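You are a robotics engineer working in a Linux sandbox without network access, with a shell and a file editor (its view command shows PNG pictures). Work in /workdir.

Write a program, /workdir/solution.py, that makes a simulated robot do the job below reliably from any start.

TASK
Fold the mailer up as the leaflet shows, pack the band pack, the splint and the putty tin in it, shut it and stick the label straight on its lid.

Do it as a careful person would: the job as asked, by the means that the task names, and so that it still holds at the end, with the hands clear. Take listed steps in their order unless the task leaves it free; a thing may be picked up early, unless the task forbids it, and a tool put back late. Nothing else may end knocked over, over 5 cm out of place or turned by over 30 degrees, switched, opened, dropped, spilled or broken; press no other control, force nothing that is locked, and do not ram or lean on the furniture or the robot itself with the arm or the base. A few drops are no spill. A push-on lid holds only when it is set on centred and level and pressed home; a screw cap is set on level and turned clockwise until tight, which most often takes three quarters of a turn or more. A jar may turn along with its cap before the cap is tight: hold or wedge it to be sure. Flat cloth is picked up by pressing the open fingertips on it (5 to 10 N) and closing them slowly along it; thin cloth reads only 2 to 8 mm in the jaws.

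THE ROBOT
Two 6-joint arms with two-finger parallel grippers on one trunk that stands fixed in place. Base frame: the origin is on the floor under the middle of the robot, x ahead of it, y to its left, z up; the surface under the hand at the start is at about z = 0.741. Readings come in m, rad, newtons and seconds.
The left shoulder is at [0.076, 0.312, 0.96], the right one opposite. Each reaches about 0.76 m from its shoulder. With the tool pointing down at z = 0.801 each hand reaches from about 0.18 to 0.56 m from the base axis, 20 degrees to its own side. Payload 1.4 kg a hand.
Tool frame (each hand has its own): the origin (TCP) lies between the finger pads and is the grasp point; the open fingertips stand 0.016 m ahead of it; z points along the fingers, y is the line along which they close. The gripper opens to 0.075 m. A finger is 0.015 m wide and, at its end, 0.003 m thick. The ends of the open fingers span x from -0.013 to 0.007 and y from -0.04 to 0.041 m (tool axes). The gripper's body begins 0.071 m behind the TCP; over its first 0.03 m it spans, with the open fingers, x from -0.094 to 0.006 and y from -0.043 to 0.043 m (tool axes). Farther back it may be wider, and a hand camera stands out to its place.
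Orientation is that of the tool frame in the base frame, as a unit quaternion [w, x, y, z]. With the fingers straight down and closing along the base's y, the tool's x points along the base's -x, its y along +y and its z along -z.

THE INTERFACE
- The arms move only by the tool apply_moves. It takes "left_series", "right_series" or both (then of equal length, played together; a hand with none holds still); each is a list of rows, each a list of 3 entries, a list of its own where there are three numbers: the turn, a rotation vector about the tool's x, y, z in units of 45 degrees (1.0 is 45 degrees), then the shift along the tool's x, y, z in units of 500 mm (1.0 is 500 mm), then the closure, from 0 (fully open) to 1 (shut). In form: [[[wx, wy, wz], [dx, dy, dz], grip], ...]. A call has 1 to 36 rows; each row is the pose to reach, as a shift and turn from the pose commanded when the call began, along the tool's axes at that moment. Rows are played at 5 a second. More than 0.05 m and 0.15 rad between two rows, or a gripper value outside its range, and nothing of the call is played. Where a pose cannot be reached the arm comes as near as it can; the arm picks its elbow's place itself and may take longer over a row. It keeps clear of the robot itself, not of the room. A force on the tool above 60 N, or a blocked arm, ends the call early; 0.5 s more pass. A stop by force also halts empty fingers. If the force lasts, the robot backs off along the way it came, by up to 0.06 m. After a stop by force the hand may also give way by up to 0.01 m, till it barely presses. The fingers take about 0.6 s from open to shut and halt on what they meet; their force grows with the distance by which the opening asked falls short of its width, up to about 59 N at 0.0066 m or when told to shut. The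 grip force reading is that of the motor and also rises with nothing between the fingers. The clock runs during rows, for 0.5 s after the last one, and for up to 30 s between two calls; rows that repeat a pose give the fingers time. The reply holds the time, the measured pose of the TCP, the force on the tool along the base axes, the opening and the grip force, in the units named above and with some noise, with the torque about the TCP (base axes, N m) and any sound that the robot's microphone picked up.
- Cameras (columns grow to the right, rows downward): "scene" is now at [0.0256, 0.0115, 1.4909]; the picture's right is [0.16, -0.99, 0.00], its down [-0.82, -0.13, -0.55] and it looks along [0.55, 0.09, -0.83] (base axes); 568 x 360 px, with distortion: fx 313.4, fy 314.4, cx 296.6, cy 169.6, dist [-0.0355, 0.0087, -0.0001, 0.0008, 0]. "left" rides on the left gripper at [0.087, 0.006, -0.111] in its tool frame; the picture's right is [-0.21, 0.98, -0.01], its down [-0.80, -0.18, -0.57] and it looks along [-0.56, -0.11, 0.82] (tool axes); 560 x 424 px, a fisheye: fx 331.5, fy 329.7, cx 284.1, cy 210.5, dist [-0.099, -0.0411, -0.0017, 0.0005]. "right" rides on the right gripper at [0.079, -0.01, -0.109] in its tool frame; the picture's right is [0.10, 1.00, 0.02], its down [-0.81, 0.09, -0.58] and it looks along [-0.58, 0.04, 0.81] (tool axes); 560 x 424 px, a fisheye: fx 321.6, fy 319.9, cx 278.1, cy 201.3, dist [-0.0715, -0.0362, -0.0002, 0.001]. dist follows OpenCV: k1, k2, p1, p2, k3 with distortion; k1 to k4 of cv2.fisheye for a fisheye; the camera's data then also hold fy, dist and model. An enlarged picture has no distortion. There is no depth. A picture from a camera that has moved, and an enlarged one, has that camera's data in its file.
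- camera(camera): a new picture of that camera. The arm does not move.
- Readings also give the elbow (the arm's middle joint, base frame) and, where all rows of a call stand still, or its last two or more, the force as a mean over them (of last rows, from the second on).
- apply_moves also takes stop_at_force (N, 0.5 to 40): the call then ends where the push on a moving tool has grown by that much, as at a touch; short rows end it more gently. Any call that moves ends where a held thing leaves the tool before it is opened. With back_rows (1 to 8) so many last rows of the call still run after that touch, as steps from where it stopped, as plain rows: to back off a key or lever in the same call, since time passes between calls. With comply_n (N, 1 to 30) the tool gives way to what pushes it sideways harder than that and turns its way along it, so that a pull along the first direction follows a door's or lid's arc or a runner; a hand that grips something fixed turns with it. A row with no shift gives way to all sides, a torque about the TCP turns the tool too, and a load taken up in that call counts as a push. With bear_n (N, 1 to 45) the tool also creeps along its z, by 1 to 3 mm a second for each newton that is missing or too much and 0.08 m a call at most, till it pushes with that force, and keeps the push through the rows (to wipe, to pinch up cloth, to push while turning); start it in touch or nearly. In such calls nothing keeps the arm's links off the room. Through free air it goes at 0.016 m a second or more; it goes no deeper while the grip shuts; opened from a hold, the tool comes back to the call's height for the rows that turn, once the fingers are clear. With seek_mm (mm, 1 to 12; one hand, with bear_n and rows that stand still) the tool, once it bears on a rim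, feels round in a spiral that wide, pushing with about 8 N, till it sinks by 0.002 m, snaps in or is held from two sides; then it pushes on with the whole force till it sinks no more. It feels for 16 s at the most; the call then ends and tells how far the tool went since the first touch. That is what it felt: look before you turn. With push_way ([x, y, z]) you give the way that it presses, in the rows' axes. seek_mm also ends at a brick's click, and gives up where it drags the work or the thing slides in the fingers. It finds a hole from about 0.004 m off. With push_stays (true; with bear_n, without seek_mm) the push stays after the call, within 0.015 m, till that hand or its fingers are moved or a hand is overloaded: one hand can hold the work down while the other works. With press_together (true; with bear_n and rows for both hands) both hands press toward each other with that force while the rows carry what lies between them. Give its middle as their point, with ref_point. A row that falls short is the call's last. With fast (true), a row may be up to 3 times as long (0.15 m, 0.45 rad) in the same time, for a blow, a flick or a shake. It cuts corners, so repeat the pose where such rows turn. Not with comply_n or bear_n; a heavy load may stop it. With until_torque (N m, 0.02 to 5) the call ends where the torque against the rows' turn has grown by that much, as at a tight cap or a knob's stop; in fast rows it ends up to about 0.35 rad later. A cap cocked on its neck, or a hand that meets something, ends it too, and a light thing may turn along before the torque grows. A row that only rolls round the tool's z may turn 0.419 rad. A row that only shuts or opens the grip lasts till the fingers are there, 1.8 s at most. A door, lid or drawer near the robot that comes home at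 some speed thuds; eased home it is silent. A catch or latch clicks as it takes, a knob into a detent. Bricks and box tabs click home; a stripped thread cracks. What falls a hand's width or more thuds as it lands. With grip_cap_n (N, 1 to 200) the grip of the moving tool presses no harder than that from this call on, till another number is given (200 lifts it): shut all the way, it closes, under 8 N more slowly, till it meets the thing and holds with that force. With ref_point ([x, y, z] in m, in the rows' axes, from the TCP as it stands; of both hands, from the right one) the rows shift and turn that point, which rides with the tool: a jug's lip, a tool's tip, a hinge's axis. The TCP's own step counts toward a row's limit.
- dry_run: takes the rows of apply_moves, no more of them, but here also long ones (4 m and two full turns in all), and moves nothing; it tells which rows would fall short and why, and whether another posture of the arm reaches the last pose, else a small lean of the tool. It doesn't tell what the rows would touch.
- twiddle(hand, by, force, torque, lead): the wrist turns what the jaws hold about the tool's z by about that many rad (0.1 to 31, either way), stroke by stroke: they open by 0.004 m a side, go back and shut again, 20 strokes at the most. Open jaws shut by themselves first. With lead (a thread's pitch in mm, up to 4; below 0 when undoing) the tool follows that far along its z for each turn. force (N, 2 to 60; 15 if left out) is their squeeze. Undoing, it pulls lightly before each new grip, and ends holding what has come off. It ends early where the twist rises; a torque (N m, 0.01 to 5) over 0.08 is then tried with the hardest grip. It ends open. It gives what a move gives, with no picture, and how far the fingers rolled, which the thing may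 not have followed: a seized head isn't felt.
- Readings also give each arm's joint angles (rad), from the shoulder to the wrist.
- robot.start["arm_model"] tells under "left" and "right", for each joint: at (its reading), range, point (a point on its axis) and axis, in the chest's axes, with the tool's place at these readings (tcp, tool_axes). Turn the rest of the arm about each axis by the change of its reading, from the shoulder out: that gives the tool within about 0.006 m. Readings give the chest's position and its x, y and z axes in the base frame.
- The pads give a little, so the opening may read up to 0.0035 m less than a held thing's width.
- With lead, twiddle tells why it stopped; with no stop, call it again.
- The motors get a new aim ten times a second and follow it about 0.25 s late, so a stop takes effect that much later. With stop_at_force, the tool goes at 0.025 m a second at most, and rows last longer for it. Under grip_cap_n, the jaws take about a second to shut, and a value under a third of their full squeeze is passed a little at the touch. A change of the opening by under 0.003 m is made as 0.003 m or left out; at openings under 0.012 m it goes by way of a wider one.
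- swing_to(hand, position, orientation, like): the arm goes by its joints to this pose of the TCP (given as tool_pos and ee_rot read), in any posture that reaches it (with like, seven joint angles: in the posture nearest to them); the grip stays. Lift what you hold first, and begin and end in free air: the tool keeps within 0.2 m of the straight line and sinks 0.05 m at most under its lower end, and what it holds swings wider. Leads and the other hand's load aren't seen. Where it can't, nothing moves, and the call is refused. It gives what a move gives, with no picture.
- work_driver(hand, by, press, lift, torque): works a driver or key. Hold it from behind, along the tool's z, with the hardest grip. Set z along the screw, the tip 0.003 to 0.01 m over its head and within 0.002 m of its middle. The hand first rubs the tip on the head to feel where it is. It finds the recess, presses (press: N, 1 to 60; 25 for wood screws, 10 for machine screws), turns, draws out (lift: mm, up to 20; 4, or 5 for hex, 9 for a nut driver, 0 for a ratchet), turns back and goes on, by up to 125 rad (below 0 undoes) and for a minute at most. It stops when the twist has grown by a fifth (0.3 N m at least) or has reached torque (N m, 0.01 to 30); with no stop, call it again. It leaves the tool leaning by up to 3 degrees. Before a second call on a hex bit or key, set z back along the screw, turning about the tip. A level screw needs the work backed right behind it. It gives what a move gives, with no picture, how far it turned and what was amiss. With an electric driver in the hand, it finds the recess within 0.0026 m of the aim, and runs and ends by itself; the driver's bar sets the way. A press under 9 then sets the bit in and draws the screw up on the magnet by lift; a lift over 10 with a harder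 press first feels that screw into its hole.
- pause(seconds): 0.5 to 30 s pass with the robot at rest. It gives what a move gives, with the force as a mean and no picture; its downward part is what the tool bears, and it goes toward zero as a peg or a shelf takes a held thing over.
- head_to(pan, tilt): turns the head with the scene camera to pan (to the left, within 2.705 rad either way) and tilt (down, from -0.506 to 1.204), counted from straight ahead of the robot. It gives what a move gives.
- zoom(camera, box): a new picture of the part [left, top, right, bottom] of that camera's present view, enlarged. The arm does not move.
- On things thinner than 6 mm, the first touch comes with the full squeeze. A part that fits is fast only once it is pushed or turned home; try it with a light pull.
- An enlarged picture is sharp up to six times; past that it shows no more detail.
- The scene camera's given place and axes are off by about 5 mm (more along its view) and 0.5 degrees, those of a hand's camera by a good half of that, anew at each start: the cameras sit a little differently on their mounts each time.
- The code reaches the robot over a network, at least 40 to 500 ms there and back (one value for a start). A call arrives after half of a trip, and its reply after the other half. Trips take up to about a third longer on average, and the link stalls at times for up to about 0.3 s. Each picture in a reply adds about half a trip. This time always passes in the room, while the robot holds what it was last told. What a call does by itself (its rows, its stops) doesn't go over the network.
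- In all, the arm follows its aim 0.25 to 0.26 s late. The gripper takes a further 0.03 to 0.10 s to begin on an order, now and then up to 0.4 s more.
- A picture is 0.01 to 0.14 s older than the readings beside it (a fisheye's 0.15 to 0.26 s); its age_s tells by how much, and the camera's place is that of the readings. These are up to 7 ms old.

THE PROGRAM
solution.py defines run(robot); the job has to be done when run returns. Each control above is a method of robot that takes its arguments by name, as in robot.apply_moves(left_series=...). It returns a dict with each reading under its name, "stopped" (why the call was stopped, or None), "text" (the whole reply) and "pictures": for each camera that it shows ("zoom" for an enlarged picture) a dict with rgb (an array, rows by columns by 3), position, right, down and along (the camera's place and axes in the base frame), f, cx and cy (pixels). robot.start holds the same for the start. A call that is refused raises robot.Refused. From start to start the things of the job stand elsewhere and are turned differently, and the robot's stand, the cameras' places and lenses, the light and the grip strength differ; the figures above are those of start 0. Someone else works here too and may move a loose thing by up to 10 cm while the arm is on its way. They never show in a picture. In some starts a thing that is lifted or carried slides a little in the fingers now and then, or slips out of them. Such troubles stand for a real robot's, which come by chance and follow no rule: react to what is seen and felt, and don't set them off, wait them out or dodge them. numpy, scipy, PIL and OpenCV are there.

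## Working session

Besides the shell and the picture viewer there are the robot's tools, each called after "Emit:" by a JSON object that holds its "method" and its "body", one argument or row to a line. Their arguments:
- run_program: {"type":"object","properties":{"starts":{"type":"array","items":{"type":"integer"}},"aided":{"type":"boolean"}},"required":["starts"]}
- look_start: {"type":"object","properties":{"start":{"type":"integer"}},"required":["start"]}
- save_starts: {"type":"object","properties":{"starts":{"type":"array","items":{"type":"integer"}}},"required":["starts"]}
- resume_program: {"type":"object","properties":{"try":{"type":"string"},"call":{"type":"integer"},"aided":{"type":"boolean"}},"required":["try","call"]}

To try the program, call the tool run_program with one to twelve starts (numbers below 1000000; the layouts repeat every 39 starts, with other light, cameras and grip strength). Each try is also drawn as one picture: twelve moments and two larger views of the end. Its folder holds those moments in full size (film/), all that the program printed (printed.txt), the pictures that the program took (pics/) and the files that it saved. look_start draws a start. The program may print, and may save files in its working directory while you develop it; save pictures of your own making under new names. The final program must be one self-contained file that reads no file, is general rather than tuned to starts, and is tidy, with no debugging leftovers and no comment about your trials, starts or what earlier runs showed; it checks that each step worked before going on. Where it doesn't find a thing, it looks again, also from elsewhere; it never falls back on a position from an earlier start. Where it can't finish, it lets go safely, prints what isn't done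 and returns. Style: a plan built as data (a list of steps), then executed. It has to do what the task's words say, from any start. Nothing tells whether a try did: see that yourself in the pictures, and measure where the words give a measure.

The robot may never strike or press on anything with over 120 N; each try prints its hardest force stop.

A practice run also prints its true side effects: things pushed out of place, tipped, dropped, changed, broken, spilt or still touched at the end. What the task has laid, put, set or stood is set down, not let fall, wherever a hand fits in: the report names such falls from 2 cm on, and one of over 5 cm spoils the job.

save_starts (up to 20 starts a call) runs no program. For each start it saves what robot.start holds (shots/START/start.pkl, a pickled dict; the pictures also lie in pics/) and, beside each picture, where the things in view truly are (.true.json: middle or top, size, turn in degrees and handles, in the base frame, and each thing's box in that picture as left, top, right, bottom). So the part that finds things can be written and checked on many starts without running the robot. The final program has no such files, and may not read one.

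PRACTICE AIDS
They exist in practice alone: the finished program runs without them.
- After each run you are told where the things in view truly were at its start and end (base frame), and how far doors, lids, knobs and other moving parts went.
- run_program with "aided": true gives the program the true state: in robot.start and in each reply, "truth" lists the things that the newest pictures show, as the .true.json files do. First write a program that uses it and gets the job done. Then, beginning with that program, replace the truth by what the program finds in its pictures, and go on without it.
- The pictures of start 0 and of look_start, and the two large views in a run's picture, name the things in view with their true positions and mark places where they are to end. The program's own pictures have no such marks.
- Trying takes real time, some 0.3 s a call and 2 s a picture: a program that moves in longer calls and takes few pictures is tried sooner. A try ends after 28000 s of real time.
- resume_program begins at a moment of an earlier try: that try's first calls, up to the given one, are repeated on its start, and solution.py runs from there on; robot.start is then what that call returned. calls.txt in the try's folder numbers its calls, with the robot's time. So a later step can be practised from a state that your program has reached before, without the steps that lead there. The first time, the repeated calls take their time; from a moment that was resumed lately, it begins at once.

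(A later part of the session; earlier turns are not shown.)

```bash
cd /workdir && cat src/work.py src/blank.py
```

```text
# ---------------------------------------------------------------- working on the mailer

ROUGH_TABLE_HEIGHT = 0.741
BRACE = np.array([0.45, 0.45, 0])
DRAWN_BACK = pose(None, -0.065 * EZ)
PARKED = {hand: pose(axes(-EZ, -EX), (0.27, -0.45 * SIDE[hand], 1.0)) for hand in HANDS}


@dataclass
class Stroke:
    """Stops with the tool poses chosen for them."""

    hand: str
    stops: list
    poses: np.ndarray
    cost: float = 0.0

    def __getitem__(self, part):
        return Stroke(self.hand, self.stops[part], self.poses[part])


class Bench:
    """The robot together with what is known of the things on the table."""

    def __init__(self, rig):
        self.rig, self.arms, self.eyes = rig, rig.arms, Eyes(rig)
        self.mailer = level(0.4, 0, ROUGH_TABLE_HEIGHT, 0)
        self.seen = {name: 0.0 for name in PANELS}  # the creases as they were last measured
        self.angles = dict(self.seen)  # and as they should be by now
        self.edge = self.table_hue = self.label = None
        self.things, self.items = {}, {}  # points to keep clear of; the things to pack
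        self.holds, self.clamps = {}, set()
        self.achieved = set()  # what was heard or checked and is not looked at again
        self.passed, self.attempts = set(), Counter()  # of the plan's steps
        self.random = np.random.default_rng(0)
        self.whim = np.zeros((3, 3))  # a liking for other postures, after a failure

    def inland(self, points):
        """How far points are behind the table's near edge."""
        return points[..., 0] - self.edge[0] - self.edge[1] * points[..., 1]

    def put(self, name, item):
        self.items[name], self.things[name] = item, box_points(item.place, item.size)

    def shift(self, mailer):
        """Takes note of a new pose of the mailer, and of what is packed in it."""
        for name in self.achieved & set(ITEMS):
            self.put(name, replace(self.items[name], place=mailer @ inverse(self.mailer) @ self.items[name].place))
        self.mailer = mailer

    def rehearse(self, action, mailer, items=()):
        """Whether an action gets as far as its first move, with the mailer at a pose and only these loose things about."""
        def plan(hand, *choices):
            stroke = Bench.plan(trial, hand, *choices)
            trial.room(hand).route(PARKED[hand], stroke.poses[0], stroke.stops[0].closure, self.random)
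            return stroke

        def halt(*_):
            raise StopIteration

        trial = copy.copy(self)
        trial.mailer, trial.plan, trial.travel = mailer, plan, halt
        trial.things = {name: cloud for name, cloud in self.things.items() if name in items or name not in ITEMS}
        try:
            action(trial, 0)
        except Trouble:
            return False
        except StopIteration:
            pass
        return True

    def locked_creases(self):
        """The creases that need not be measured: all of the untouched blank, and those of locked sides."""
        if not any(self.angles.values()):
            return dict(self.angles)
        return {name: angle for hand in HANDS if f"{hand} side" in self.achieved
                for name, angle in zip(side_panels(hand), (89.6, 80, 99, 89.5, 89.5))}

    def room(self, hand, angles=None, without=(), other=None):
        """The room for a hand, with the other arm where it is, or at the given poses and closure."""
        points = [apply(self.mailer, raised_points({**self.angles, **(angles or {})}, without))]
        points += [cloud for name, cloud in self.things.items() if name not in without]
        arm = self.arms[OTHER[hand]]
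        return Room(hand, self.mailer[2, 3], np.vstack(points),
                    whole_arm(arm.hand, *(other or ([arm.at, arm.aim], arm.closure))), self.arms[hand].load)

    def plan(self, hand, *choices):
        """The best of several lists of stops, as a stroke. The other arm is taken to be out of the way."""
        found, trouble, other = [], None, (PARKED[OTHER[hand]], 1.0)
        for stops in choices:
            stops = [replace(stop, costs=stop.costs + np.sum(stop.poses[:, :3, :3] * self.whim, (1, 2))) for stop in stops]
            try:
                found.append((*plan_stroke(self.mailer, stops, (self.room(hand, stop.angles, stop.without, other)
                                                                for stop in stops)), stops))
            except Trouble as error:
                trouble = error
        if not found:
            raise trouble
        poses, cost, stops = min(found, key=lambda entry: entry[1])
        return Stroke(hand, stops, poses, cost)

    def travel(self, hand, goal, closure=1.0):
        """Takes a hand through free air to a pose."""
        self.let_go(hand)
        arm = self.arms[hand]
        joints = self.room(hand).route(arm.aim, goal, min(closure, arm.closure), self.random)
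        if not self.rig.follow(hand, joints, closure):
            raise Trouble(f"the {hand} hand was stopped on its way")

    def begin(self, stroke):
        """Travels to a stroke's first stop and gives the rest of it."""
        self.travel(stroke.hand, stroke.poses[0], stroke.stops[0].closure)
        return stroke[1:]

    def pushed(self, stroke, extra=0.0):
        return [pushing(stroke.hand, T, self.mailer[:3, :3] @ stop.force + extra, stop.at)
                for stop, T in zip(stroke.stops, stroke.poses)]

    def play(self, *strokes, extra=0.0):
        """Plays a stroke, or two together; a hand that holds the mailer braces against the push."""
        paths = {stroke.hand: [(T, stop.closure) for stop, T in zip(stroke.stops, self.pushed(stroke, extra))]
                 for stroke in strokes}
        stops = strokes[0].stops
        for hand, (T, force) in self.holds.items():
            paths[hand] = [pushing(hand, T, force - self.mailer[:3, :3] @ (BRACE * stop.force)) for stop in stops]
        if not self.rig.move(paths, [stop.speed for stop in stops]):
            raise Trouble("a hand was stopped in its stroke")

    def short_of(self, stroke):
        return apply(stroke.poses[-1], TIP) - apply(self.arms[stroke.hand].at, TIP)

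    def settle(self, stroke, most=4.0, repeats=3):
        """At a stroke's last stop, pushes on harder or softer (by so many newtons at most) till the tips are there."""
        way, extra = unit(np.diff(apply(stroke.poses[-2:], TIP), axis=0)[0]), 0.0
        for _ in range(repeats):
            lag = self.short_of(stroke) @ way
            if abs(lag) > MM:
                extra = np.clip(extra + 220 * lag, -most / 2, most)
                self.play(stroke[-1:], extra=extra * way)

    def home_in(self, hand, goal, within=0.8 * MM):
        """In free air, makes up for what the tool falls short of a pose."""
        arm = self.arms[hand]
        for _ in range(3):
            lag = apply(goal, TIP) - apply(arm.at, TIP)
            if not within < np.linalg.norm(lag) < 0.012:
                break
            self.rig.move({hand: [pose(None, 0.7 * lag) @ arm.aim]})

    def tip(self, hand):
        """Where the fingertips are in the mailer's frame, in mm."""
        return apply(inverse(self.mailer) @ self.arms[hand].at, TIP) / MM

    def holding_pose(self, hand, stop, strokes, press):
        """The best of a stop's poses for a hand that has to leave room for these strokes."""
        stops = [stop for stroke in strokes for stop in stroke.stops]
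        poses = np.vstack([[*stroke.poses, *self.pushed(stroke)] for stroke in strokes])
        room = self.room(hand, without=stop.without, other=(poses, min(stop.closure for stop in stops)))
        swept = [raised_points({**self.angles, **passed.angles}, stop.without) for passed in stops]
        room.points = np.vstack([room.points, apply(self.mailer, np.vstack(swept))])
        room.points = room.points[np.unique((room.points / 0.01).round(), axis=0, return_index=True)[1]]
        brace = -BRACE * max((stop.force for stop in stops), key=lambda force: math.hypot(*force[:2]))
        return plan_stroke(self.mailer, [replace(stop, force=brace - press * EZ)], [room])[0][0]

    def bear_down(self, hand, T, press):
        force = -press * EZ * 0.165 / max(0.165, gap(T, pushing(hand, T, -press * EZ))[0])
        for force in np.outer((1, 0.8, 0.6), force):
            self.holds[hand] = T, force
            if self.rig.move({hand: [pushing(hand, T, force * share) for share in (0, 0.2, 0.45, 0.7, 1)]},
                             [0.07, 0.1, 0.16, 0.16, 0.16]):
                return
        raise Trouble(f"the {hand} hand cannot hold the mailer down")

    def hold(self, spots, *strokes, press=16, height=3):
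        """Pins the mailer down at one of the spots with the shut tips of the hand that these strokes leave free."""
        hand = OTHER[strokes[0].hand]
        like = near(2, (-0.25 * SIDE[hand], 0.15, -1), 45)
        T = self.holding_pose(hand, either([touch((*spot, height), EZ, like) for spot in spots]), strokes, press)
        self.travel(hand, pose(None, 0.02 * EZ) @ T)
        self.bear_down(hand, T, press)

    def clamp(self, hand, T, press):
        """Holds the mailer by a panel."""
        self.travel(hand, T @ DRAWN_BACK, closure_for(44))
        self.rig.move({hand: [T]})
        self.home_in(hand, T, 2 * MM)
        self.rig.grip(hand, 1)
        self.clamps.add(hand)
        self.bear_down(hand, T, press)

    def let_go(self, hand):
        if hand in self.holds:
            T, force = self.arms[hand].at, self.holds.pop(hand)[1]
            away = [pose(None, 0.025 * EZ) @ T]
            if hand in self.clamps:
                self.clamps.remove(hand)
                away = [(goal, closure_for(44)) for goal in (T, T, T, T @ DRAWN_BACK)]
            self.rig.move({hand: [pushing(hand, T, force * share) for share in (0.7, 0.45, 0.2, 0)] + away}, 0.16)

    def step_back(self):
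        """Takes both hands out of the head camera's way."""
        for hand in sorted(HANDS, key=lambda hand: hand in self.holds):
            if gap(self.arms[hand].aim, PARKED[hand])[0] > 0.01:
                self.travel(hand, PARKED[hand])

    def recover(self):
        """After trouble: takes the force off both hands, opens them a little, draws them back and parks them."""
        self.holds, self.clamps = {}, set()
        for _ in range(3):
            with contextlib.suppress(Trouble):
                for hand, arm in self.arms.items():
                    if gap(arm.at, PARKED[hand])[0] > 0.03:
                        self.rig.come_to_rest(hand)
                        arm.load, loose = 0.0, closure_for(min(75, arm.opening / MM + 14 * (arm.opening > 1.5 * MM)))
                        self.rig.grip(hand, loose, grip_cap_n=200)
                        ways = arm.at @ pose(None, self.random.normal(0, 0.015, (40, 3))) @ DRAWN_BACK
                        ways = pose(None, 0.015 * EZ) @ ways
                        self.rig.move({hand: [ways[np.argmax(self.room(hand).clearance(ways, loose))]]})
                return self.step_back()


def on_panel(name, x, y, angles, off=0, **more):
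    """A stop with the fingertips on a panel's outside, at a place of the flat blank (mm), or so far off it."""
    place = folded(angles)[name]
    return touch(apply(place, np.array([x, y, -off]) * MM) / MM, -place[:3, 2], angles=angles, **more)


FINGER_EDGES = np.array([(x, side * (2.5 + 0.37 * back), 16 - back) for back in range(0, 50, 4)
                         for x in (7, -9 - 1.27 * back) for side in (-1, 1)]) * MM


def behind(name, x, y, angles, like, off=0, **more):
    """A stop with shut fingers laid on a panel's outside, their tips over a place of the flat blank (mm)."""
    place, outline = folded(angles)[name], PANELS[name][3]
    costs = like(TURNS)
    turns = place[:3, :3].T @ TURNS[np.isfinite(costs)]
    flat = pose(turns, np.array([x, y, 0]) * MM - turns @ TIP)
    points = apply(flat, FINGER_EDGES)
    over = np.all((points[..., :2] > outline.min(0)[:2]) & (points[..., :2] < outline.max(0)[:2]), -1)
    depth = np.where(over, points[..., 2], 0).max(1)
    flat[:, 2, 3] -= depth + off * MM
    return Stop(place @ flat, costs[np.isfinite(costs)] + ((points[..., 2].max(1) + depth) / 0.03) ** 2, angles, **more)


def astride(name, x, y, angles, bends, ways, **more):
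    """A stop with a finger on each face of a panel and the tips at a place of the flat blank (mm).

    bends: what the panel's own crease may be; ways: where the tool may point, in degrees from the blank's x.
    """
    ways = np.asarray(ways, float) * DEG
    turns = np.array([axes(z, s * np.cross(EZ, z)) for s in (1, -1) for z in rot(np.outer(ways, EZ)) @ EX])
    flat = pose(turns, np.array([x, y, 1.5]) * MM - turns @ TIP)
    poses = np.vstack([folded({**angles, name: bend})[name] @ flat for bend in bends])
    costs = np.repeat(((np.array(bends) - np.mean(bends)) / 40) ** 2, len(flat))
    return Stop(poses, costs, angles, grasps=np.tile(1e3 * np.concatenate([ways, ways + 10]), len(bends)),
                **{"without": (name,), **more})

# ---------------------------------------------------------------- the mailer
# Its frame: origin under the middle of its floor, x to its right, y toward its lid, z up.

CARD = 3 * MM
HUB = np.array([0, 58, 0]) * MM  # the middle of the flat blank


def _both_sides(half):
    return half + [(-x, y) for x, y in reversed(half) if x]


def _panels():
    """name: (parent, point on the crease, axis that folds it up, outline), for the flat blank in mm."""
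    ear = [(100, 65), (153.5, 65), (157, 68.5), (157, 106), (132.5, 119.5), (100, 122)]
    panels = {
        "floor": (None, (0, 0), (1, 0), _both_sides([(103.2, -61.5), (103.2, 61.5)])),
        "front": ("floor", (0, -61.5), (-1, 0),
                  _both_sides([(0, -114), (7.5, -117), (10.5, -124.5), (100, -124.5), (100, -61.5)])),
        "back": ("floor", (0, 61.5), (1, 0), _both_sides([(100, 61.5), (100, 124.5)])),
        "lid": ("back", (0, 124.5), (1, 0), _both_sides([(92.2, 124.5), (92.2, 244)])),
        "tuck": ("lid", (0, 244), (1, 0),
                 _both_sides([(87.3, 244), (87.3, 278), (84.5, 289), (76.5, 297), (65.5, 300)])),
    }
    side = {
        "front ear": ("front", 100, [(x, -y) for x, y in reversed(ear)]),
        "back ear": ("back", 100, ear),
        "outer": ("floor", 103.2, [(103.2, -61.5), (166.4, -62.3), (166.4, 62.3), (103.2, 61.5)]),
        "top": ("outer", 166.4, [(166.4, -58), (173.1, -58), (173.1, 58), (166.4, 58)]),
        "inner": ("top", 173.1, [(173.1, -58), (233.7, -55.5), (233.7, 55.5), (173.1, 58)]),
        "wing": ("lid", 92.2, [(92.2, 126.5), (99, 127), (110, 131.5), (128, 148), (145.7, 176.5),
                               (145.7, 217.5), (92.2, 236.5)]),
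    }
    for hand, s in (("left", -1), ("right", 1)):
        for name, (parent, crease, outline) in side.items():
            panels[f"{hand} {name}"] = (f"{hand} {parent}" if parent in side else parent, (s * crease, 0),
                                        (0, -s), [(s * x, y) for x, y in outline[::s]])
    return {name: (parent, np.array([*point, 1.5]) * MM, np.array([*axis, 0.0]),
                   np.array([(x, y, 1.5) for x, y in outline]) * MM)
            for name, (parent, point, axis, outline) in panels.items()}


PANELS = _panels()


def folded(angles):
    """For each panel, the motion that takes it from the flat blank to where these creases (degrees) put it."""
    places = {None: np.eye(4)}
    for name, (parent, point, axis, _) in PANELS.items():
        angle = angles.get(name, 0.0)
        places[name] = places[parent] @ about(point, axis * angle * DEG) if angle else places[parent]
    return places


def _cover(outline):
    """Points spread over a panel."""
    low, high = outline.min(0), outline.max(0)
    grid = [(x, y, low[2]) for x in np.arange(low[0] + 0.012, high[0], 0.016)
            for y in np.arange(low[1] + 0.012, high[1], 0.016)
            if cv2.pointPolygonTest(outline[:, :2].astype(np.float32), (x, y), True) > 0.005]
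    return np.vstack([outline, along_outline(outline, 0.01)[0], np.reshape(grid, (-1, 3))])


PANEL_POINTS = {name: _cover(panel[3]) for name, panel in PANELS.items()}


def raised_points(angles, without=()):
    """Points of the panels that stand off the table."""
    places = folded(angles)
    points = np.vstack([apply(places[name], PANEL_POINTS[name]) for name in PANELS if name not in without])
    return points[points[:, 2] > 5 * MM]
```

```bash
cd /workdir && cat src/fold.py
```

```text
# ---------------------------------------------------------------- strokes that fold

LEANS = (42, 30, 18, 8)


def prising(panel, hinge, out, radius, top, push, lift, tilt):
    """Stops that raise a flat flap: a finger lands beside its edge, pushes on it and takes it up by friction."""
    hinge, crease = np.array([*hinge, 0.0]), np.cross(out, EZ)
    tilts = np.tile(np.arange(-42, 43, 7), 2)
    costs = ((tilts - tilt) / (20 if tilt else 40)) ** 2
    # The pad's lowest corner has to lead: else it is a ramp that rides over the card.
    turns = (rot(np.outer(np.sign(tilts), EZ) * -9 * DEG) @ rot(-crease * 12 * DEG) @ rot(np.outer(tilts, out) * DEG)
             @ np.repeat([axes(-EZ, crease), axes(-EZ, -crease)], len(tilts) // 2, 0))

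    def stop(angle, reach, push=0.0, up=0.0, height=0.0, speed=0.08):
        return touch(hinge + rot(crease * angle * DEG) @ out * reach + EZ * height, EZ, lambda _: costs,
                     out, turns, closure=0, force=up * EZ - push * rot(crease * 0.7 * angle * DEG) @ out,
                     without=(panel,), speed=speed, grasps=1e3 * np.arange(len(turns)))

    return ([stop(0, radius + 8, height=18), stop(0, radius + 8), stop(0, radius + 8, 0, -4),
             stop(0, radius + 1, 7, -4, speed=0.035), stop(0, radius + 1, push, -2, speed=0.04),
             stop(0, radius + 1, push, 0, speed=0.02)]
            + [stop(a, radius + 1, push, lift * min(1, a / 12), speed=0.01 + a / 2000) for a in np.linspace(0, top, 6)[1:]]
            + [stop(top - 8, radius + 2, speed=0.15), stop(top - 15, radius + 18)])


def crease_push(panel, angles, radius, length=200):
    """About the force that holds a panel at its angle, at a distance (mm) from a crease of some length."""
    return folded(angles)[panel][:3, 2] * (0.45 + 0.006 * angles[panel]) * length / radius


def shovel_turns(way, spread=(-20, -10, 0, 10, 20), slopes=(27, 33)):
    """Orientations in which the lower finger is a flat wedge that points along a level way."""
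    return np.array([axes(heading * math.cos(slope * DEG) - EZ * math.sin(slope * DEG), side * np.cross(heading, EZ))
                     for heading in rot(np.outer(spread, EZ) * DEG) @ unit(way) for slope in slopes for side in (1, -1)])


def eased(stops):
    """The same stops backwards, with the push fading out."""
    return [replace(stop, force=np.array(stop.force) * share)
            for stop, share in zip(stops[::-1], np.linspace(0.7, 0, len(stops)))]


def back_lifting(hand):
    """Stops that slide the lower of the open fingers under a wing, past its crease, and lift lid and back wall."""
    s = SIDE[hand]
    more = dict(closure=0, without=("lid", f"{hand} wing"))
    entry = [touch((s * x, 192, z), EZ, near(2, (-s, 0, 0), 50), -EZ, shovel_turns((-s, 0.2, 0)),
                   force=-s * push * EX, speed=0.05, **more)
             for x, z, push in ((162, 22, 0), (158, 1, 0), (120, 1, 0), (101, 1, 1.5))]

    def stop(angle, x=78):
        angles = {"back": angle, "lid": 5 + angle / 20}
        place, across = folded(angles)["lid"], rot(EX * min(angle, 100) * DEG) @ EZ
        return touch(apply(place, np.array([s * x, 192, 0]) * MM) / MM, -place[:3, 2],
                     both(near(2, (-s, 0.1, -0.4), 36), near(1, across, 50, True)), -across,
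                     angles=angles, force=crease_push("back", angles, 130) - s * EX, **more)

    lift = [stop(6, 94)] + [stop(angle) for angle in (10, 22, 36, 52, 70, 88, 104, 122)]
    return entry + lift + eased([stop(54, 170)] + lift[4:-1])


def back_pressing(hand, now, over):
    """Stops that bend the standing back wall far over with shut fingers, so that it springs back upright."""
    def stop(angle, off=0):
        angles = {"back": angle, "lid": 2}
        x, y = np.interp(angle, (55, 100), (80, 25)), np.interp(angle, (45, 100), (185, 134))
        return behind("lid", SIDE[hand] * x, y, angles, near(2, (-SIDE[hand], 0, -1), 75), off, speed=0.05,
                      force=crease_push("back", angles, y - 62) * np.clip((angle - now) / 50, 0, 1))

    way = [stop(now, 25)] + [stop(angle) for angle in np.linspace(now, over, 6)]
    return way + eased([stop(88, 25)] + [stop(angle) for angle in np.linspace(88, over, 5)[:-1]])


def leaning(out, lean, skews=(-12, 0, 12)):
    """Orientations whose fingers close across a crease and lean outward from it, with their costs."""
    crease, tilts = np.cross(out, EZ), np.tile(np.arange(-56, 57, 8), 2)
    turns = (rot(-crease * lean * DEG) @ rot(np.outer(tilts, out) * DEG)
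             @ np.repeat([axes(-EZ, crease), axes(-EZ, -crease)], len(tilts) // 2, 0))
    return (np.vstack([rot(EZ * skew * DEG) @ turns for skew in skews]),
            np.concatenate([(tilts / 45) ** 2 + abs(skew) / 30 for skew in skews]))


def rearing(panel, edge, out, way, back, lean, length):
    """Stops that put a leaning finger under the raised edge of a panel and take it through a list of creases.

    back: the creases on the way back, as the card follows the finger. length: of the crease, in mm.
    """
    crease, (turns, costs) = np.cross(out, EZ), leaning(out, lean)
    costs += ((42 - lean) / 45) ** 2

    def stop(angles, off=0.0, high=0.0):
        place, slope = folded(angles)[panel], sum(angles.values())
        point = apply(place, np.array([*edge, 0]) * MM) / MM - 17 * rot(crease * max(slope, 90 - lean) * DEG) @ out
        point = np.maximum(point, (-np.inf, -np.inf, 1)) + off * out + high * EZ
        rise = min(90 - slope, lean + 12) * DEG
        size = (0.45 + 0.006 * max(angles.values())) * length / np.interp(slope + lean, (70, 90), (40, 46))
        size *= np.clip((slope - sum(way[0].values())) / 20, 0, 1) / math.sin(slope * DEG + rise)
        return touch(point, EZ if slope < 40 else -place[:3, 2], lambda _: costs, out, turns, angles=angles,
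                     force=size * (EZ * math.sin(rise) - out * math.cos(rise)), without=tuple(angles), speed=0.05,
                     closure=closure_for(np.interp(slope, (60, 120), (75, 40))))

    return ([stop(way[0], 22, 20), stop(way[0], 14)] + [stop(angles) for angles in way]
            + eased([stop(back[-1], 20, 5)] + [stop(angles) for angles in back[::-1]]))


def front_turning(x, now, over, lean):
    way, back = np.linspace(now, over, 9), np.linspace(over, 88, 5)[1:]
    return rearing("front", (x, -124.5), -EY, *([{"front": a} for a in part] for part in (way, back)), lean, 200)


def ear_turning(ear, angles, over):
    """Stops that swing an ear far into the box with shut fingers."""
    hand, wall, _ = ear.split()
    now = angles[ear]

    def stop(angle, off=0):
        then = {**angles, ear: angle}
        y = np.interp(angle, (0, 70, 130), (73, 79, 71)) * (1 if wall == "back" else -1)
        return behind(ear, SIDE[hand] * 146, y, then, near(2, (-SIDE[hand], 0.2, -1.2), 60),
                      off, force=crease_push(ear, then, 46, 57) * np.clip((angle - now) / 50, 0, 1), speed=0.05)

    way = [stop(now, 16)] + [stop(angle) for angle in np.linspace(now, over, 7)]
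    return way + eased([stop(75, 20)] + [stop(angle) for angle in np.linspace(75, over, 5)[:-1]])


def ear_pressing(ear, angles):
    """Stops that set shut fingertips across an ear's top edge and draw it down to the floor: its wall stands upright."""
    hand, wall, _ = ear.split()
    turns = TURNS[(np.abs(TURNS[:, 0, 0]) > 0.75) & (np.abs(TURNS[:, 2, 0]) < 0.2) & (TURNS[:, 2, 2] < -0.5)]

    def stop(angle, high=0.0, press=0.0):
        place = folded({**angles, wall: angle})[ear]
        point = apply(place, np.array([SIDE[hand] * 125, 120 if wall == "back" else -120, 1.5]) * MM) / MM
        return touch(point + high * EZ, EZ, both(near(2, -EZ, 70), near(0, EX, 45, True)), None, turns, angles={wall: angle}, force=-press * EZ,
                     without=(ear,), speed=0.04, grasps=1e3 * np.arange(len(turns)))

    now = angles[wall]
    return [stop(now, 22), stop(now, 0, 2), stop(now, 0, 6), stop(92, 0, 8), stop(88, 3), stop(86, 25)]


def side_panels(hand):
    return tuple(f"{hand} {name}" for name in ("outer", "top", "inner", "front ear", "back ear"))


def side_angles(hand, outer, rolled):
    """The creases of a side wall whose inner part is rolled so far."""
    top = np.interp(rolled, (0, 68, 117, 180), (0, 54, 78, 90))
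    return dict(zip(side_panels(hand), (outer, top, rolled - top)))


def side_rolling(hand, y, angles):
    """Stops that roll the inner wall over with one finger, while the other bears up the outer wall."""
    s, outer, inner = SIDE[hand], f"{hand} outer", f"{hand} inner"
    now = np.array([angles[outer], rolled(angles, hand)])

    def stop(raised, rolled, off=0):
        then = side_angles(hand, raised, rolled)
        places = folded(then)
        high, radius = np.interp(rolled, (90, 170), (46, 27)), np.interp(raised + rolled, (120, 200, 260), (20, 34, 38))
        point = apply(places[inner], np.array([s * (173.1 + radius), y, -off]) * MM) / MM
        span = point - apply(places[outer], np.array([s * (103.2 + high), y, 0]) * MM) / MM
        turns, costs = leaning(s * EX, min(50, math.atan2(span[2], -s * span[0]) / DEG), (0,))
        share = np.clip((raised - now[0]) / (88 - now[0]), 0, 1)
        return touch(point, -places[inner][:3, 2], lambda _: costs, -s * EX, turns, angles=then, speed=0.03,
                     closure=closure_for(min(46, np.linalg.norm(span)) + off), without=side_panels(hand),
                     force=share * np.array([-2.4 * s, 0, -np.interp(raised + rolled, (150, 200, 270), (0, 3, 1.5))]))

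    upright = 86, max(now[1], 98)
    way = [*np.linspace(now, upright, 4), *np.linspace(upright, (88, 152), 4)[1:]]
    return [stop(*now, 20)] + [stop(*pair) for pair in way]


def side_seating(hand, stations):
    """Stops with the jaws astride the rolled wall: the inner finger pushes it outward and the palm presses its ridge."""
    s, turns = SIDE[hand], axes((0.04 * SIDE[hand], 0.71, -0.7), (0.03 * SIDE[hand], -1, -1))[None]
    return [touch((s * x, y, z), -s * EX, None, -s * EX, turns, angles=side_angles(hand, 90, 180), speed=0.05,
                  closure=closure_for(opening), without=side_panels(hand), force=(s * push, 0.15 * press, -press),
                  at=PALM if press > 5 else TIP) for x, y, z, opening, push, press in stations]


def side_raising(hand, angles, lean):
    outer, roll = angles[f"{hand} outer"], rolled(angles, hand)
    way = [(outer, roll), *np.linspace((outer + 10, roll + 10), (86, roll + 25), 5), (88, 70)]
    back = np.linspace((88, 60), (46, 36), 4)
    return rearing(f"{hand} inner", (SIDE[hand] * 233.7, 0), SIDE[hand] * EX,
                   *([side_angles(hand, *pair) for pair in part] for part in (way, back)), lean, 70)


# ---------------------------------------------------------------- steps that fold

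def prise(bench, hand, panel, hinge, out, radius, top, lift, spots, attempt, tilt=0):
    stroke = bench.plan(hand, prising(panel, hinge, out, radius, top, 5 + lift + 1.5 * (attempt % 3), lift, tilt))
    bench.hold(spots, stroke, press=25)
    bench.angles[panel] = top / 2
    for _ in range(2):
        bench.play(bench.begin(stroke)[:-2])
        caught = np.linalg.norm(bench.short_of(stroke[:-2])) < 0.024
        if caught:
            bench.settle(stroke[:-2], 3, 2)
            bench.rig.wait(3)
        bench.play(stroke[-2:])
        if caught:
            return


def bend_over(bench, stroke, dwell=8):
    """Plays a stroke, staying a while before its last five stops, so that the crease takes the bend."""
    bench.play(stroke[:-5])
    bench.settle(stroke[:-5])
    bench.rig.wait(dwell)
    bench.play(stroke[-5:])
    bench.angles.update(stroke.stops[-1].angles)


def prise_front(bench, attempt):
    prise(bench, "left", "front", (26, -61.5), -EY, 63, 45, 4.2, [(x, 10) for x in (56, 64, 72, 82)], attempt, 42)


def raise_front(bench, attempt):
    stroke = bench.plan("left", *(front_turning(-32, bench.angles["front"], 149, lean) for lean in LEANS))
    bench.hold([(x, 25) for x in (20, 40, 60, 120)], stroke, press=20)
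    bend_over(bench, bench.begin(stroke))


def prise_wing(bench, attempt):
    prise(bench, "left", "left wing", (-92.2, 192), -EX, 53.5, 35, 2.7, [(45, 195), (45, 175)], attempt)


def lift_back(bench, attempt):
    stroke = bench.plan("left", back_lifting("left"))
    bench.hold([(55, 0), (72, 5), (120, 0)], stroke, press=20)
    bend_over(bench, bench.begin(stroke), 5)


def raise_back(bench, attempt):
    stroke = bench.plan("left", back_pressing("left", bench.angles["back"], 149))
    bench.hold([(120, -15), (135, -15)], stroke)
    bend_over(bench, bench.begin(stroke))


def fold_ear(bench, attempt, ear):
    hand = ear.split()[0]
    stroke = bench.plan(hand, ear_turning(ear, bench.angles, 142))
    bench.hold([(-SIDE[hand] * x, 0) for x in (30, 55, 75)], stroke, press=14)
    bend_over(bench, bench.begin(stroke), 5)


def prise_side(bench, attempt, hand):
    s = SIDE[hand]
    prise(bench, hand, f"{hand} inner", (s * 170, 0), s * EX, 63.7, 52, 2.4, [(-s * x, 0) for x in (25, 45)], attempt)


def raise_side(bench, attempt, hand):
    stroke = bench.plan(hand, *(side_raising(hand, bench.angles, lean) for lean in LEANS))
    bench.hold([(-SIDE[hand] * x, 0) for x in (25, 45)], stroke, press=18)
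    bend_over(bench, bench.begin(stroke), 5)


def stand_walls(bench):
    """Draws sagging front and back walls upright by their ears, which else stand too high for the side walls."""
    sagging = [wall for wall in ("front", "back") if bench.angles[wall] < 84.5 and not bench.locked_creases()]
    for wall in sagging:
        stroke = bench.plan("right", ear_pressing(f"right {wall} ear", bench.angles))
        bench.play(bench.begin(stroke)[:-2])
        bench.rig.wait(3)
        bench.play(stroke[-2:])
        bench.angles[wall] = 86
    if sagging:
        bench.step_back()
        find_mailer(bench)


def roll_side(bench, attempt, hand, presses=()):
    """Rolls the inner wall into the box and presses on its ridge with these forces, till its tabs click."""
    stand_walls(bench)
    way_in = side_seating(hand, [(86, 30, 30, 34, 3.5, 2), (95, 33, 22, 20, 4, 2), (95, 33, 17, 15, 5, 6)])
    way_out = side_seating(hand, [(95, 33, 19, 18, 1, 0), (82, 30, 30, 44, 0, 0), (78, 24, 100, 70, 0, 0)])
    if not presses:
        way_in, way_out = way_in[:1], way_out[1:]
    stroke = bench.plan(hand, side_rolling(hand, 24, bench.angles) + way_in + way_out)
    bench.hold([(-SIDE[hand] * x, y) for x in (25, 45, 10) for y in (0, 25)], stroke, press=18)
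    bench.play(bench.begin(stroke)[:-len(way_out)])
    bench.rig.heard = ""
    with contextlib.suppress(Trouble):
        for stop in side_seating(hand, [(95, 33, 17, wide, 6, press) for press in presses for wide in (11, 14.5)]):
            if "click" not in bench.rig.heard:
                bench.play(Stroke(hand, [stop], bench.mailer @ stop.poses))
    bench.play(stroke[-len(way_out):])
    bench.angles.update(side_angles(hand, *((90, 180) if "click" in bench.rig.heard else (52, 105))))
    if "click" in bench.rig.heard:
        bench.step_back()
        find_mailer(bench)
        if bench.angles[f"{hand} outer"] > 82:
            bench.achieved.add(f"{hand} side")
```

```bash
cd /workdir && cat src/motion.py
```

```text
# ---------------------------------------------------------------- keeping clear

FULL_OPENING = 75 * MM


def arm_balls(hand, q):
    """Balls that cover an arm from its upper arm to its wrist: centres and radii."""
    _, points, lines = forward(hand, q)
    shoulder, elbow, knuckle, wrist = (points[..., j, :] for j in (1, 2, 3, 4))
    crook = elbow + 0.055 * unit(np.cross(knuckle - elbow, lines[..., 2, :]))
    centres = [wrist - 0.01 * lines[..., 4, :], wrist - 0.07 * lines[..., 4, :], knuckle]
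    centres += [knuckle + (crook - knuckle) * s for s in (0.25, 0.5, 0.75, 1)] + [elbow, (shoulder + 2 * elbow) / 3]
    return np.stack(centres, -2), np.array([44, 46, 54, 40, 40, 45, 50, 58, 52]) * MM


def gripper_balls(T, closure):
    half = (1 - closure) * FULL_OPENING / 2 / MM
    balls = [(-44, 0, -115, 40), (86, 0, -122, 20), (50, 0, -122, 12), (15, 0, -122, 12)]
    for s in (-1, 1):
        balls += [(x, s * max(20, half + 10), -70, 33) for x in (-15, -72)]
        balls += [(-20, s * half, -32, 28), (-3, s * half, 2, 14)]
    balls = np.array(balls) * MM
    return apply(T, balls[:, :3]), balls[:, 3]


def whole_arm(hand, T, closure):
    """Balls for an arm and its gripper at one or more poses, in one list."""
    T = np.reshape(T, (-1, 4, 4))
    (a, ra), (b, rb) = arm_balls(hand, solve_arm(hand, T)[0]), gripper_balls(T, closure)
    return np.concatenate([a, b], 1).reshape(-1, 3), np.tile(np.concatenate([ra, rb]), len(T))


def from_gripper(x, y, z, closure):
    """Roughly how far points in the tool's frame are from the gripper, all in mm."""
    half = (1 - closure) * FULL_OPENING / 2 / MM
    out, ahead, wide = np.abs(y) - half, z - 16, np.abs(x + 44) - 51
    finger = np.maximum.reduce([-out, out - 27, 0.94 * (out - 2.5) + 0.35 * ahead, wide, ahead, -66 - z,
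                                0.79 * ahead - 0.61 * (x + 7)])
    plate = np.maximum.reduce([wide, np.abs(y) - 43, np.abs(z + 76) - 14])
    motor = np.maximum(np.sqrt((x + 47) ** 2 + y ** 2) - 34, np.abs(z + 120) - 35)
    camera = np.sqrt((x - np.clip(x, -20, 86)) ** 2 + y ** 2 + (z + 122) ** 2) - np.clip(x / 4, 8, 20)
    return np.minimum.reduce([finger, plate, motor, camera]), np.sqrt(x ** 2 + out ** 2 + ahead ** 2)


def nearest(centres, radii, points, reach=0.0):
    """For each set of balls, its least distance from points (or from balls with the radii in reach)."""
    flat, points = centres.reshape(-1, 3).astype(np.float32), points.astype(np.float32)
    squares = (flat ** 2).sum(1)[:, None] - 2 * flat @ points.T + (points ** 2).sum(1)
    least = (np.sqrt(np.maximum(squares, 0)) - np.float32(reach)).min(1)
    return (least.reshape(centres.shape[:2]) - radii).min(1)


class Room:
    """What one arm has to keep clear of: the table, points of things, the other arm and the robot's trunk."""

    def __init__(self, hand, table, points, other, load=0.0):
        self.hand, self.table, self.points, self.other, self.load = hand, table, points, other, load

    def from_robot(self, T, closure):
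        (arm, arm_radii), (tool, tool_radii) = arm_balls(self.hand, solve_arm(self.hand, T)[0]), gripper_balls(T, closure)
        gaps = nearest(np.concatenate([arm, tool], 1), np.concatenate([arm_radii, tool_radii]), *self.other)
        for centre, limit in ((apply(T, [-0.044, 0, -0.085]), 0.232), (arm[:, 0], 0.188), (apply(T, [0.086, 0, -0.122]), 0.17)):
            gaps = np.minimum(gaps, np.maximum(centre[:, 0] - limit, centre[:, 2] - 0.79 - limit))
        return gaps

    def clearance(self, T, closure, touching=False):
        """The least gap at each pose. A touching tool is forgiven what is close to its fingertips."""
        arm, arm_radii = arm_balls(self.hand, solve_arm(self.hand, T)[0])
        half = (1 - closure) * FULL_OPENING / 2 / MM
        corners = [(x, s * y, z) for x in (7, -95) for s in (-1, 1) for y, z in ((half + 27, -50), (43, -66))]
        corners += [(104, 0, -118), (90, 0, -104)] + ([] if touching else [(0, -half, 17), (0, half, 17)])
        gaps = np.minimum(apply(T, np.array(corners) * MM)[..., 2].min(1), (arm[..., 2] - arm_radii).min(1))
        gaps -= self.table + CARD
        gaps = np.minimum(gaps, self.from_robot(T, closure))
        left = np.flatnonzero(gaps > -0.02) if len(self.points) else []
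        for first in range(0, len(left), 100):
            some = left[first:first + 100]
            back = inverse(T[some]).astype(np.float32) / np.float32(MM)
            x, y, z = np.moveaxis(back[:, :3, :3] @ self.points.T.astype(np.float32) + back[:, :3, 3:], 1, 0)
            away, from_tips = from_gripper(x, y, z, closure)
            if touching:
                away += np.maximum(0, 16 - 0.3 * from_tips)
            gaps[some] = np.minimum.reduce([gaps[some], away.min(1) * MM,
                                            nearest(arm[some, :6], arm_radii[:6], self.points)])
        if self.load and len(self.points) and not touching:
            gaps = np.minimum(gaps, nearest(T[:, None, :3, 3], self.load, self.points))
        return gaps

    def route(self, start, goal, closure, random):
        """Joint vectors of a free way between two poses."""
        ends = np.array([start, goal])
        end_joints, end_gaps = solve_arm(self.hand, ends)[0], self.clearance(ends, closure)
        weights = np.array([0.4, 0.4, 0.3, 0.2, 0.2, 0.12])

        def free(a, b, margin):
            q = np.linspace(a, b, 3 + int(np.linalg.norm((b - a) * weights) / 0.012))
            off_ends = np.linalg.norm((q[:, None] - end_joints) * weights, axis=2)
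            wanted = np.minimum(margin, (end_gaps - 0.002 + 0.08 * off_ends).min(1))
            return np.all(self.clearance(forward(self.hand, q)[0], closure) >= wanted)

        if free(*end_joints, 0.015):
            return end_joints
        for count, spread, margin in ((60, 0.05, 0.015), (200, 0.09, 0.015), (300, 0.04, 0.008), (400, 0.1, 0.004)):
            shares = np.clip(random.uniform(-0.5, 1.5, (count, 1)), 0, 1)
            T = forward(self.hand, end_joints[0] + shares * (end_joints[1] - end_joints[0]))[0]
            T[:, :3, 3] += (random.normal(0, 0.5, (count, 3)) + random.uniform(0, 2.5, (count, 1)) * EZ
                            - random.uniform(0, 1.5, (count, 1)) * T[:, :3, 2]) * spread
            T[:, :3, :3] = T[:, :3, :3] @ rot(random.normal(0, 2 * spread, (count, 3)))
            q, room = solve_arm(self.hand, T)
            nodes = np.vstack([end_joints, q[(room > 0.05) & (self.clearance(T, closure) > margin)]])
            lengths = np.linalg.norm((nodes[:, None] - nodes) * weights, axis=2) + 0.01
            lengths[0, 1] = lengths[1, 0] = 0
            tried = set()
            for _ in range(150):
                before = dijkstra(lengths, indices=1, return_predecessors=True)[1]
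                if before[0] < 0:
                    break
                way = [0]
                while way[-1] != 1:
                    way.append(before[way[-1]])
                for a, b in zip(way, way[1:]):
                    if (a, b) not in tried and not free(nodes[a], nodes[b], margin):
                        lengths[a, b] = lengths[b, a] = 0
                        for node in {a, b} - {0, 1}:
                            lengths[node] *= 1.15
                            lengths[:, node] *= 1.15
                        break
                    tried.add((a, b))
                else:
                    return nodes[way]
        raise Trouble(f"the {self.hand} hand has no free way")


def _turns():
    """Tool orientations spread over all that point down or sideways."""
    turns = []
    for tilt, count in ((0, 1), (12, 8), (24, 12), (35, 16), (45, 24), (54, 24), (66, 24), (78, 24), (90, 24)):
        for lean in np.arange(count) * 2 * math.pi / count:
            tip_over = rot(tilt * DEG * np.array([math.cos(lean), math.sin(lean), 0]))
            turns += [tip_over @ rot(EZ * heading * DEG) @ axes(-EZ, EX) for heading in range(0, 360, 15)]
    return np.array(turns)


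TURNS = _turns()


@dataclass
class Stop:
    """A station of a stroke: the tool poses that would do there, in the work's frame, and what each costs."""

    poses: np.ndarray
    costs: np.ndarray
    angles: dict = field(default_factory=dict)  # the mailer's creases by then
    force: tuple = (0, 0, 0)  # to push with
    at: tuple = TIP  # the point of the tool that pushes
    without: tuple = ()  # what may be brushed
    closure: float = 1.0
    speed: float = 0.07  # of the way to it
    grasps: np.ndarray = None  # for each pose, the tool's turn on what it holds
    swing: float = 42  # how far the tool may turn on the way to it


def closure_for(opening):
    return 1 - opening * MM / FULL_OPENING


def touch(point, normal=None, like=None, finger=None, turns=TURNS, **more):
    """A stop with the fingertips at a point (mm), lying on a surface with this normal.

    like gives each orientation a cost. Of open fingers, the one that lies toward finger is meant.
    """
    costs = like(turns) if like else np.zeros(len(turns))
    turns, costs = turns[np.isfinite(costs)], costs[np.isfinite(costs)]
    place, thickness = np.asarray(point) * MM - turns @ TIP, 2.5 * MM
    if finger is not None:
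        thickness /= 2
        half = (1 - more["closure"]) * FULL_OPENING / 2 + thickness
        place -= turns[:, :, 1] * (half * np.sign(turns[:, :, 1] @ finger))[:, None]
    if normal is not None:
        place += np.outer(np.abs(normal @ turns) @ [8 * MM, thickness, 0], normal)
    return Stop(pose(turns, place), costs, **more)


def either(stops, dislike=1.0):
    """One stop with the poses of several; the earlier ones are liked better."""
    return replace(stops[0], grasps=None, poses=np.vstack([stop.poses for stop in stops]),
                   costs=np.concatenate([stop.costs + dislike * k for k, stop in enumerate(stops)]))


def near(axis, way, degrees, both_ways=False):
    """A liking for orientations with a tool axis (0, 1, 2) along a way, or either way; none beyond so many degrees."""
    def cost(turns):
        cosine = turns[:, :, axis] @ unit(way)
        off = np.arccos(np.clip(np.abs(cosine) if both_ways else cosine, -1, 1)) / (degrees * DEG)
        return np.where(off < 1, off ** 2, np.inf)
    return cost


def both(*likings):
    return lambda turns: sum(liking(turns) for liking in likings)


def plan_stroke(frame, stops, rooms):
    """A pose for each stop, such that the arm stays in reach, keeps clear and turns little; with their cost."""
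    trail, total, last, last_grasps = [], None, None, None
    for stop, room in zip(stops, rooms):
        T = frame @ stop.poses
        q, reach = solve_arm(room.hand, T)
        cost = stop.costs + 0.1 * q[:, 4] ** 4 + 6 * np.minimum(0, SIDE[room.hand] * T[:, 1, 2]) ** 2
        if np.any(stop.force):
            pushed = pushing(room.hand, T, frame[:3, :3] @ stop.force, stop.at)
            reach = np.minimum(reach, solve_arm(room.hand, pushed)[1])
            cost += (gap(T, pushed)[0] / 0.12) ** 2
        cost += np.where(reach > 0.04, (np.maximum(0, 0.3 - reach) / 0.2) ** 2, np.inf)
        kept = np.flatnonzero(np.isfinite(cost))
        before = np.zeros(len(kept), int)
        if last is not None and len(kept):
            cosine = (T[kept, :3, :3].reshape(-1, 9) @ last.reshape(-1, 9).T - 1) / 2
            ways = np.where(cosine > math.cos(stop.swing * DEG), 8 * (1 - cosine) * (42 / stop.swing) ** 2 + total, np.inf)
            if stop.grasps is not None and last_grasps is not None:
                ways += np.abs(stop.grasps[kept, None] - last_grasps)
            cost[kept] += ways.min(1)
            before, kept = ways.argmin(1)[np.isfinite(cost[kept])], kept[np.isfinite(cost[kept])]
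        gaps = room.clearance(T[kept], stop.closure, touching=True) if len(kept) else np.zeros(0)
        if np.any(stop.force) and len(kept):
            gaps = np.minimum(gaps, room.from_robot(pushed[kept], stop.closure))
        cost = cost[kept] + (np.maximum(0, 0.014 - gaps) / 0.006) ** 2
        best = [k for k in np.argsort(cost)[:500] if gaps[k] > 0]
        if not best:
            lack = "no room" if len(kept) else "no reach"
            raise Trouble(f"the {room.hand} hand has {lack} at stop {len(trail)} of its stroke")
        total, chosen = cost[best], kept[best]
        last, last_grasps = T[chosen, :3, :3], None if stop.grasps is None else stop.grasps[chosen]
        trail.append((T[chosen], before[best]))
    poses, k = [], 0
    for T, before in reversed(trail):
        poses.append(T[k])
        k = before[k]
    return np.array(poses[::-1]), float(total[0])


# ---------------------------------------------------------------- moving

class Arm:
    """One arm: what it was told, what it reads, and how its true pose differs from the read one."""

    # wrist zeros, turn and shift of the base, sag of four joints, play of two, turn and shift of the camera
    USUAL = np.array([0] * 9 + [0.0005, 0.0002, 0.0005, 0.0003, 0.0025, 0.0015] + [0] * 6, float)
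    SPREAD = np.array([0.04] * 3 + [0.011] * 3 + [0.009] * 3 + [0.0003, 0.0003, 0.002, 0.001, 0.0015, 0.001]
                      + [0.005] * 3 + [0.003] * 3)

    def __init__(self, hand, start):
        self.hand = hand
        self.errors = self.USUAL
        self.load = 0.0  # radius of what it carries
        self.update(start)
        self.closure = float(np.clip(1 - self.opening / FULL_OPENING, 0, 1))
        self.told = self.sent = self.read
        self.trend = np.zeros(6)
        self.mount = inverse(self.read) @ View(start["pictures"][hand]).given

    def update(self, reply):
        self.read = read_pose(reply, self.hand)
        self.opening = reply[self.hand + "_opening"]
        self.force = np.array(reply[self.hand + "_contact_force"])

    def send(self, read):
        """The pose to send for a wanted reading: each joint is led by as much as its friction holds it back."""
        before, q = solve_arm(self.hand, np.array([self.told, read]))[0]
        self.trend = np.clip(self.trend + (q - before) / 0.004, -1, 1)
        self.told, self.sent = read, forward(self.hand, q + JOINT_LAG * self.trend)[0]
        return self.sent

    @staticmethod
    def _bend(torques, errors):
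        bend = np.zeros_like(torques)
        bend[..., 3:] += errors[:3]
        bend[..., 1:5] += errors[9:13] * torques[..., 1:5]
        bend[..., 3:5] += errors[13:15] * np.tanh(torques[..., 3:5] / 0.1)
        return bend

    def _base(self, errors):
        return pose(None, errors[6:9]) @ about(ARM_BASE[self.hand], errors[3:6])

    def true_at(self, q, torques, errors):
        return self._base(errors) @ forward(self.hand, q + self._bend(torques, errors))[0]

    def to_true(self, read):
        q = solve_arm(self.hand, read)[0]
        return self.true_at(q, gravity_torques(self.hand, q), self.errors)

    def to_read(self, true):
        q = solve_arm(self.hand, inverse(self._base(self.errors)) @ true)[0]
        q = q - self._bend(gravity_torques(self.hand, q), self.errors)
        return forward(self.hand, np.clip(q, JOINT_LOW + 0.02, JOINT_HIGH - 0.02))[0]

    def camera_mount(self, errors=None):
        errors = self.errors if errors is None else errors
        return self.mount @ pose(rot(errors[15:18]), errors[18:21])

    @property
    def at(self):
        return self.to_true(self.read)

    @property
    def aim(self):
        return self.to_true(self.told)


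class Rig:
    """The robot, moved by true poses of its tools."""

    def __init__(self, robot):
        self.robot = robot
        self.arms = {hand: Arm(hand, robot.start) for hand in HANDS}
        self.reply = robot.start
        self.heard = ""

    def note(self, reply):
        self.reply = reply
        self.heard += reply["text"]
        for arm in self.arms.values():
            arm.update(reply)
        return reply

    def wait(self, seconds=0.5):
        self.note(self.robot.pause(seconds=seconds))

    def come_to_rest(self, hand):
        """After a stop, makes the commanded pose known again: it becomes the one that is read."""
        arm, read = self.arms[hand], self.arms[hand].read
        with contextlib.suppress(self.robot.Refused):
            self.note(self.robot.swing_to(hand=hand, position=read[:3, 3].tolist(), orientation=quaternion(read),
                                          like=reading_from_joints(hand, solve_arm(hand, read)[0])))
        arm.told = arm.sent = read

    def move(self, paths, speed=0.1, **options):
        """Plays paths of equal length together: {hand: [pose or (pose, closure), ...]}."""
        return self.play(self.rows_along({hand: [(self.arms[hand].to_read(goal[0]), goal[1]) if isinstance(goal, tuple)
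                                                 else (self.arms[hand].to_read(goal), None) for goal in path]
                                          for hand, path in paths.items()}, speed), **options)

    def rows_along(self, paths, speed):
        rows = {hand: [] for hand in paths}
        last = {hand: (self.arms[hand].told, self.arms[hand].closure) for hand in paths}
        for goals, pace in zip(zip(*paths.values()), np.broadcast_to(speed, len(next(iter(paths.values()))))):
            goals = {hand: (T, last[hand][1] if closure is None else closure) for hand, (T, closure) in zip(paths, goals)}
            gaps = np.array([gap(last[hand][0], goals[hand][0]) for hand in paths])
            count = max(1, math.ceil(5 * np.max(gaps / [pace, 0.5]) - 0.05))
            shares = np.arange(1, count + 1) / count
            for hand in paths:
                (A, a), (B, b) = last[hand], goals[hand]
                rows[hand] += zip(blend(A, B, shares), a + (b - a) * shares)
            last = goals
        return rows

    def follow(self, hand, joints, closure):
        """Goes through joint vectors as briskly as rows allow."""
        q = np.vstack([np.linspace(a, b, 200) for a, b in zip(joints, joints[1:])])
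        T = forward(hand, q)[0]
        shifts, turns = gap(T[:-1], T[1:])
        rows = np.cumsum(np.maximum(shifts / 0.033, turns / 0.105))
        count = max(1, math.ceil(rows[-1]))
        chosen = np.searchsorted(rows, rows[-1] * np.arange(1, count + 1) / count - 1e-9) + 1
        return self.play({hand: [(read, closure) for read in self.arms[hand].to_read(T[chosen])]})

    def play(self, rows, slips=4, **options):
        """Plays rows of read poses and closures; tells whether all were played to the full.

        Card that only brushes both fingers stops the robot like a lost thing: so many such slips are passed over.
        """
        total = len(next(iter(rows.values())))
        size = math.ceil(total / math.ceil(total / 36))
        for first in range(0, total, size):
            series, before = {}, {hand: dict(vars(self.arms[hand])) for hand in rows}
            for hand, steps in rows.items():
                arm, steps = self.arms[hand], steps[first:first + size]
                moves = inverse(arm.sent) @ np.array([arm.send(T) for T, _ in steps])
                series[hand + "_series"] = [[(rotvec(T[:3, :3]) / (45 * DEG)).tolist(), (T[:3, 3] / 0.5).tolist(),
                                             float(np.clip(closure, 0, 1))] for T, (_, closure) in zip(moves, steps)]
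                arm.closure = steps[-1][1]
            try:
                reply = self.note(self.robot.apply_moves(**series, **options))
            except self.robot.Refused as refusal:
                for hand in rows:
                    vars(self.arms[hand]).update(before[hand])
                raise Trouble(f"a move was refused: {refusal}") from refusal
            if not reply["stopped"] and "out of reach" not in reply["text"]:
                continue
            wanted = {hand: [(arm.told, arm.closure)] for hand, arm in self.arms.items()}
            slipped = re.search(r"row (\d+).*left the tool", reply["text"])
            for hand in HANDS if slipped else rows:
                if reply["stopped"] or f"{hand} hand out of reach" in reply["text"]:
                    self.come_to_rest(hand)
            if not (slipped and slips):
                return False
            rest = {hand: steps[min(first + int(slipped[1]), total) - 1:] for hand, steps in rows.items()}
            wanted.update({hand: steps[:1] for hand, steps in rest.items()})
            return self.play(self.rows_along(wanted, 0.16), slips - 1) and self.play(rest, slips - 1, **options)
        return True

    def grip(self, hand, closure, **options):
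        return self.play({hand: [(self.arms[hand].told, closure)] * 2}, **options)
```

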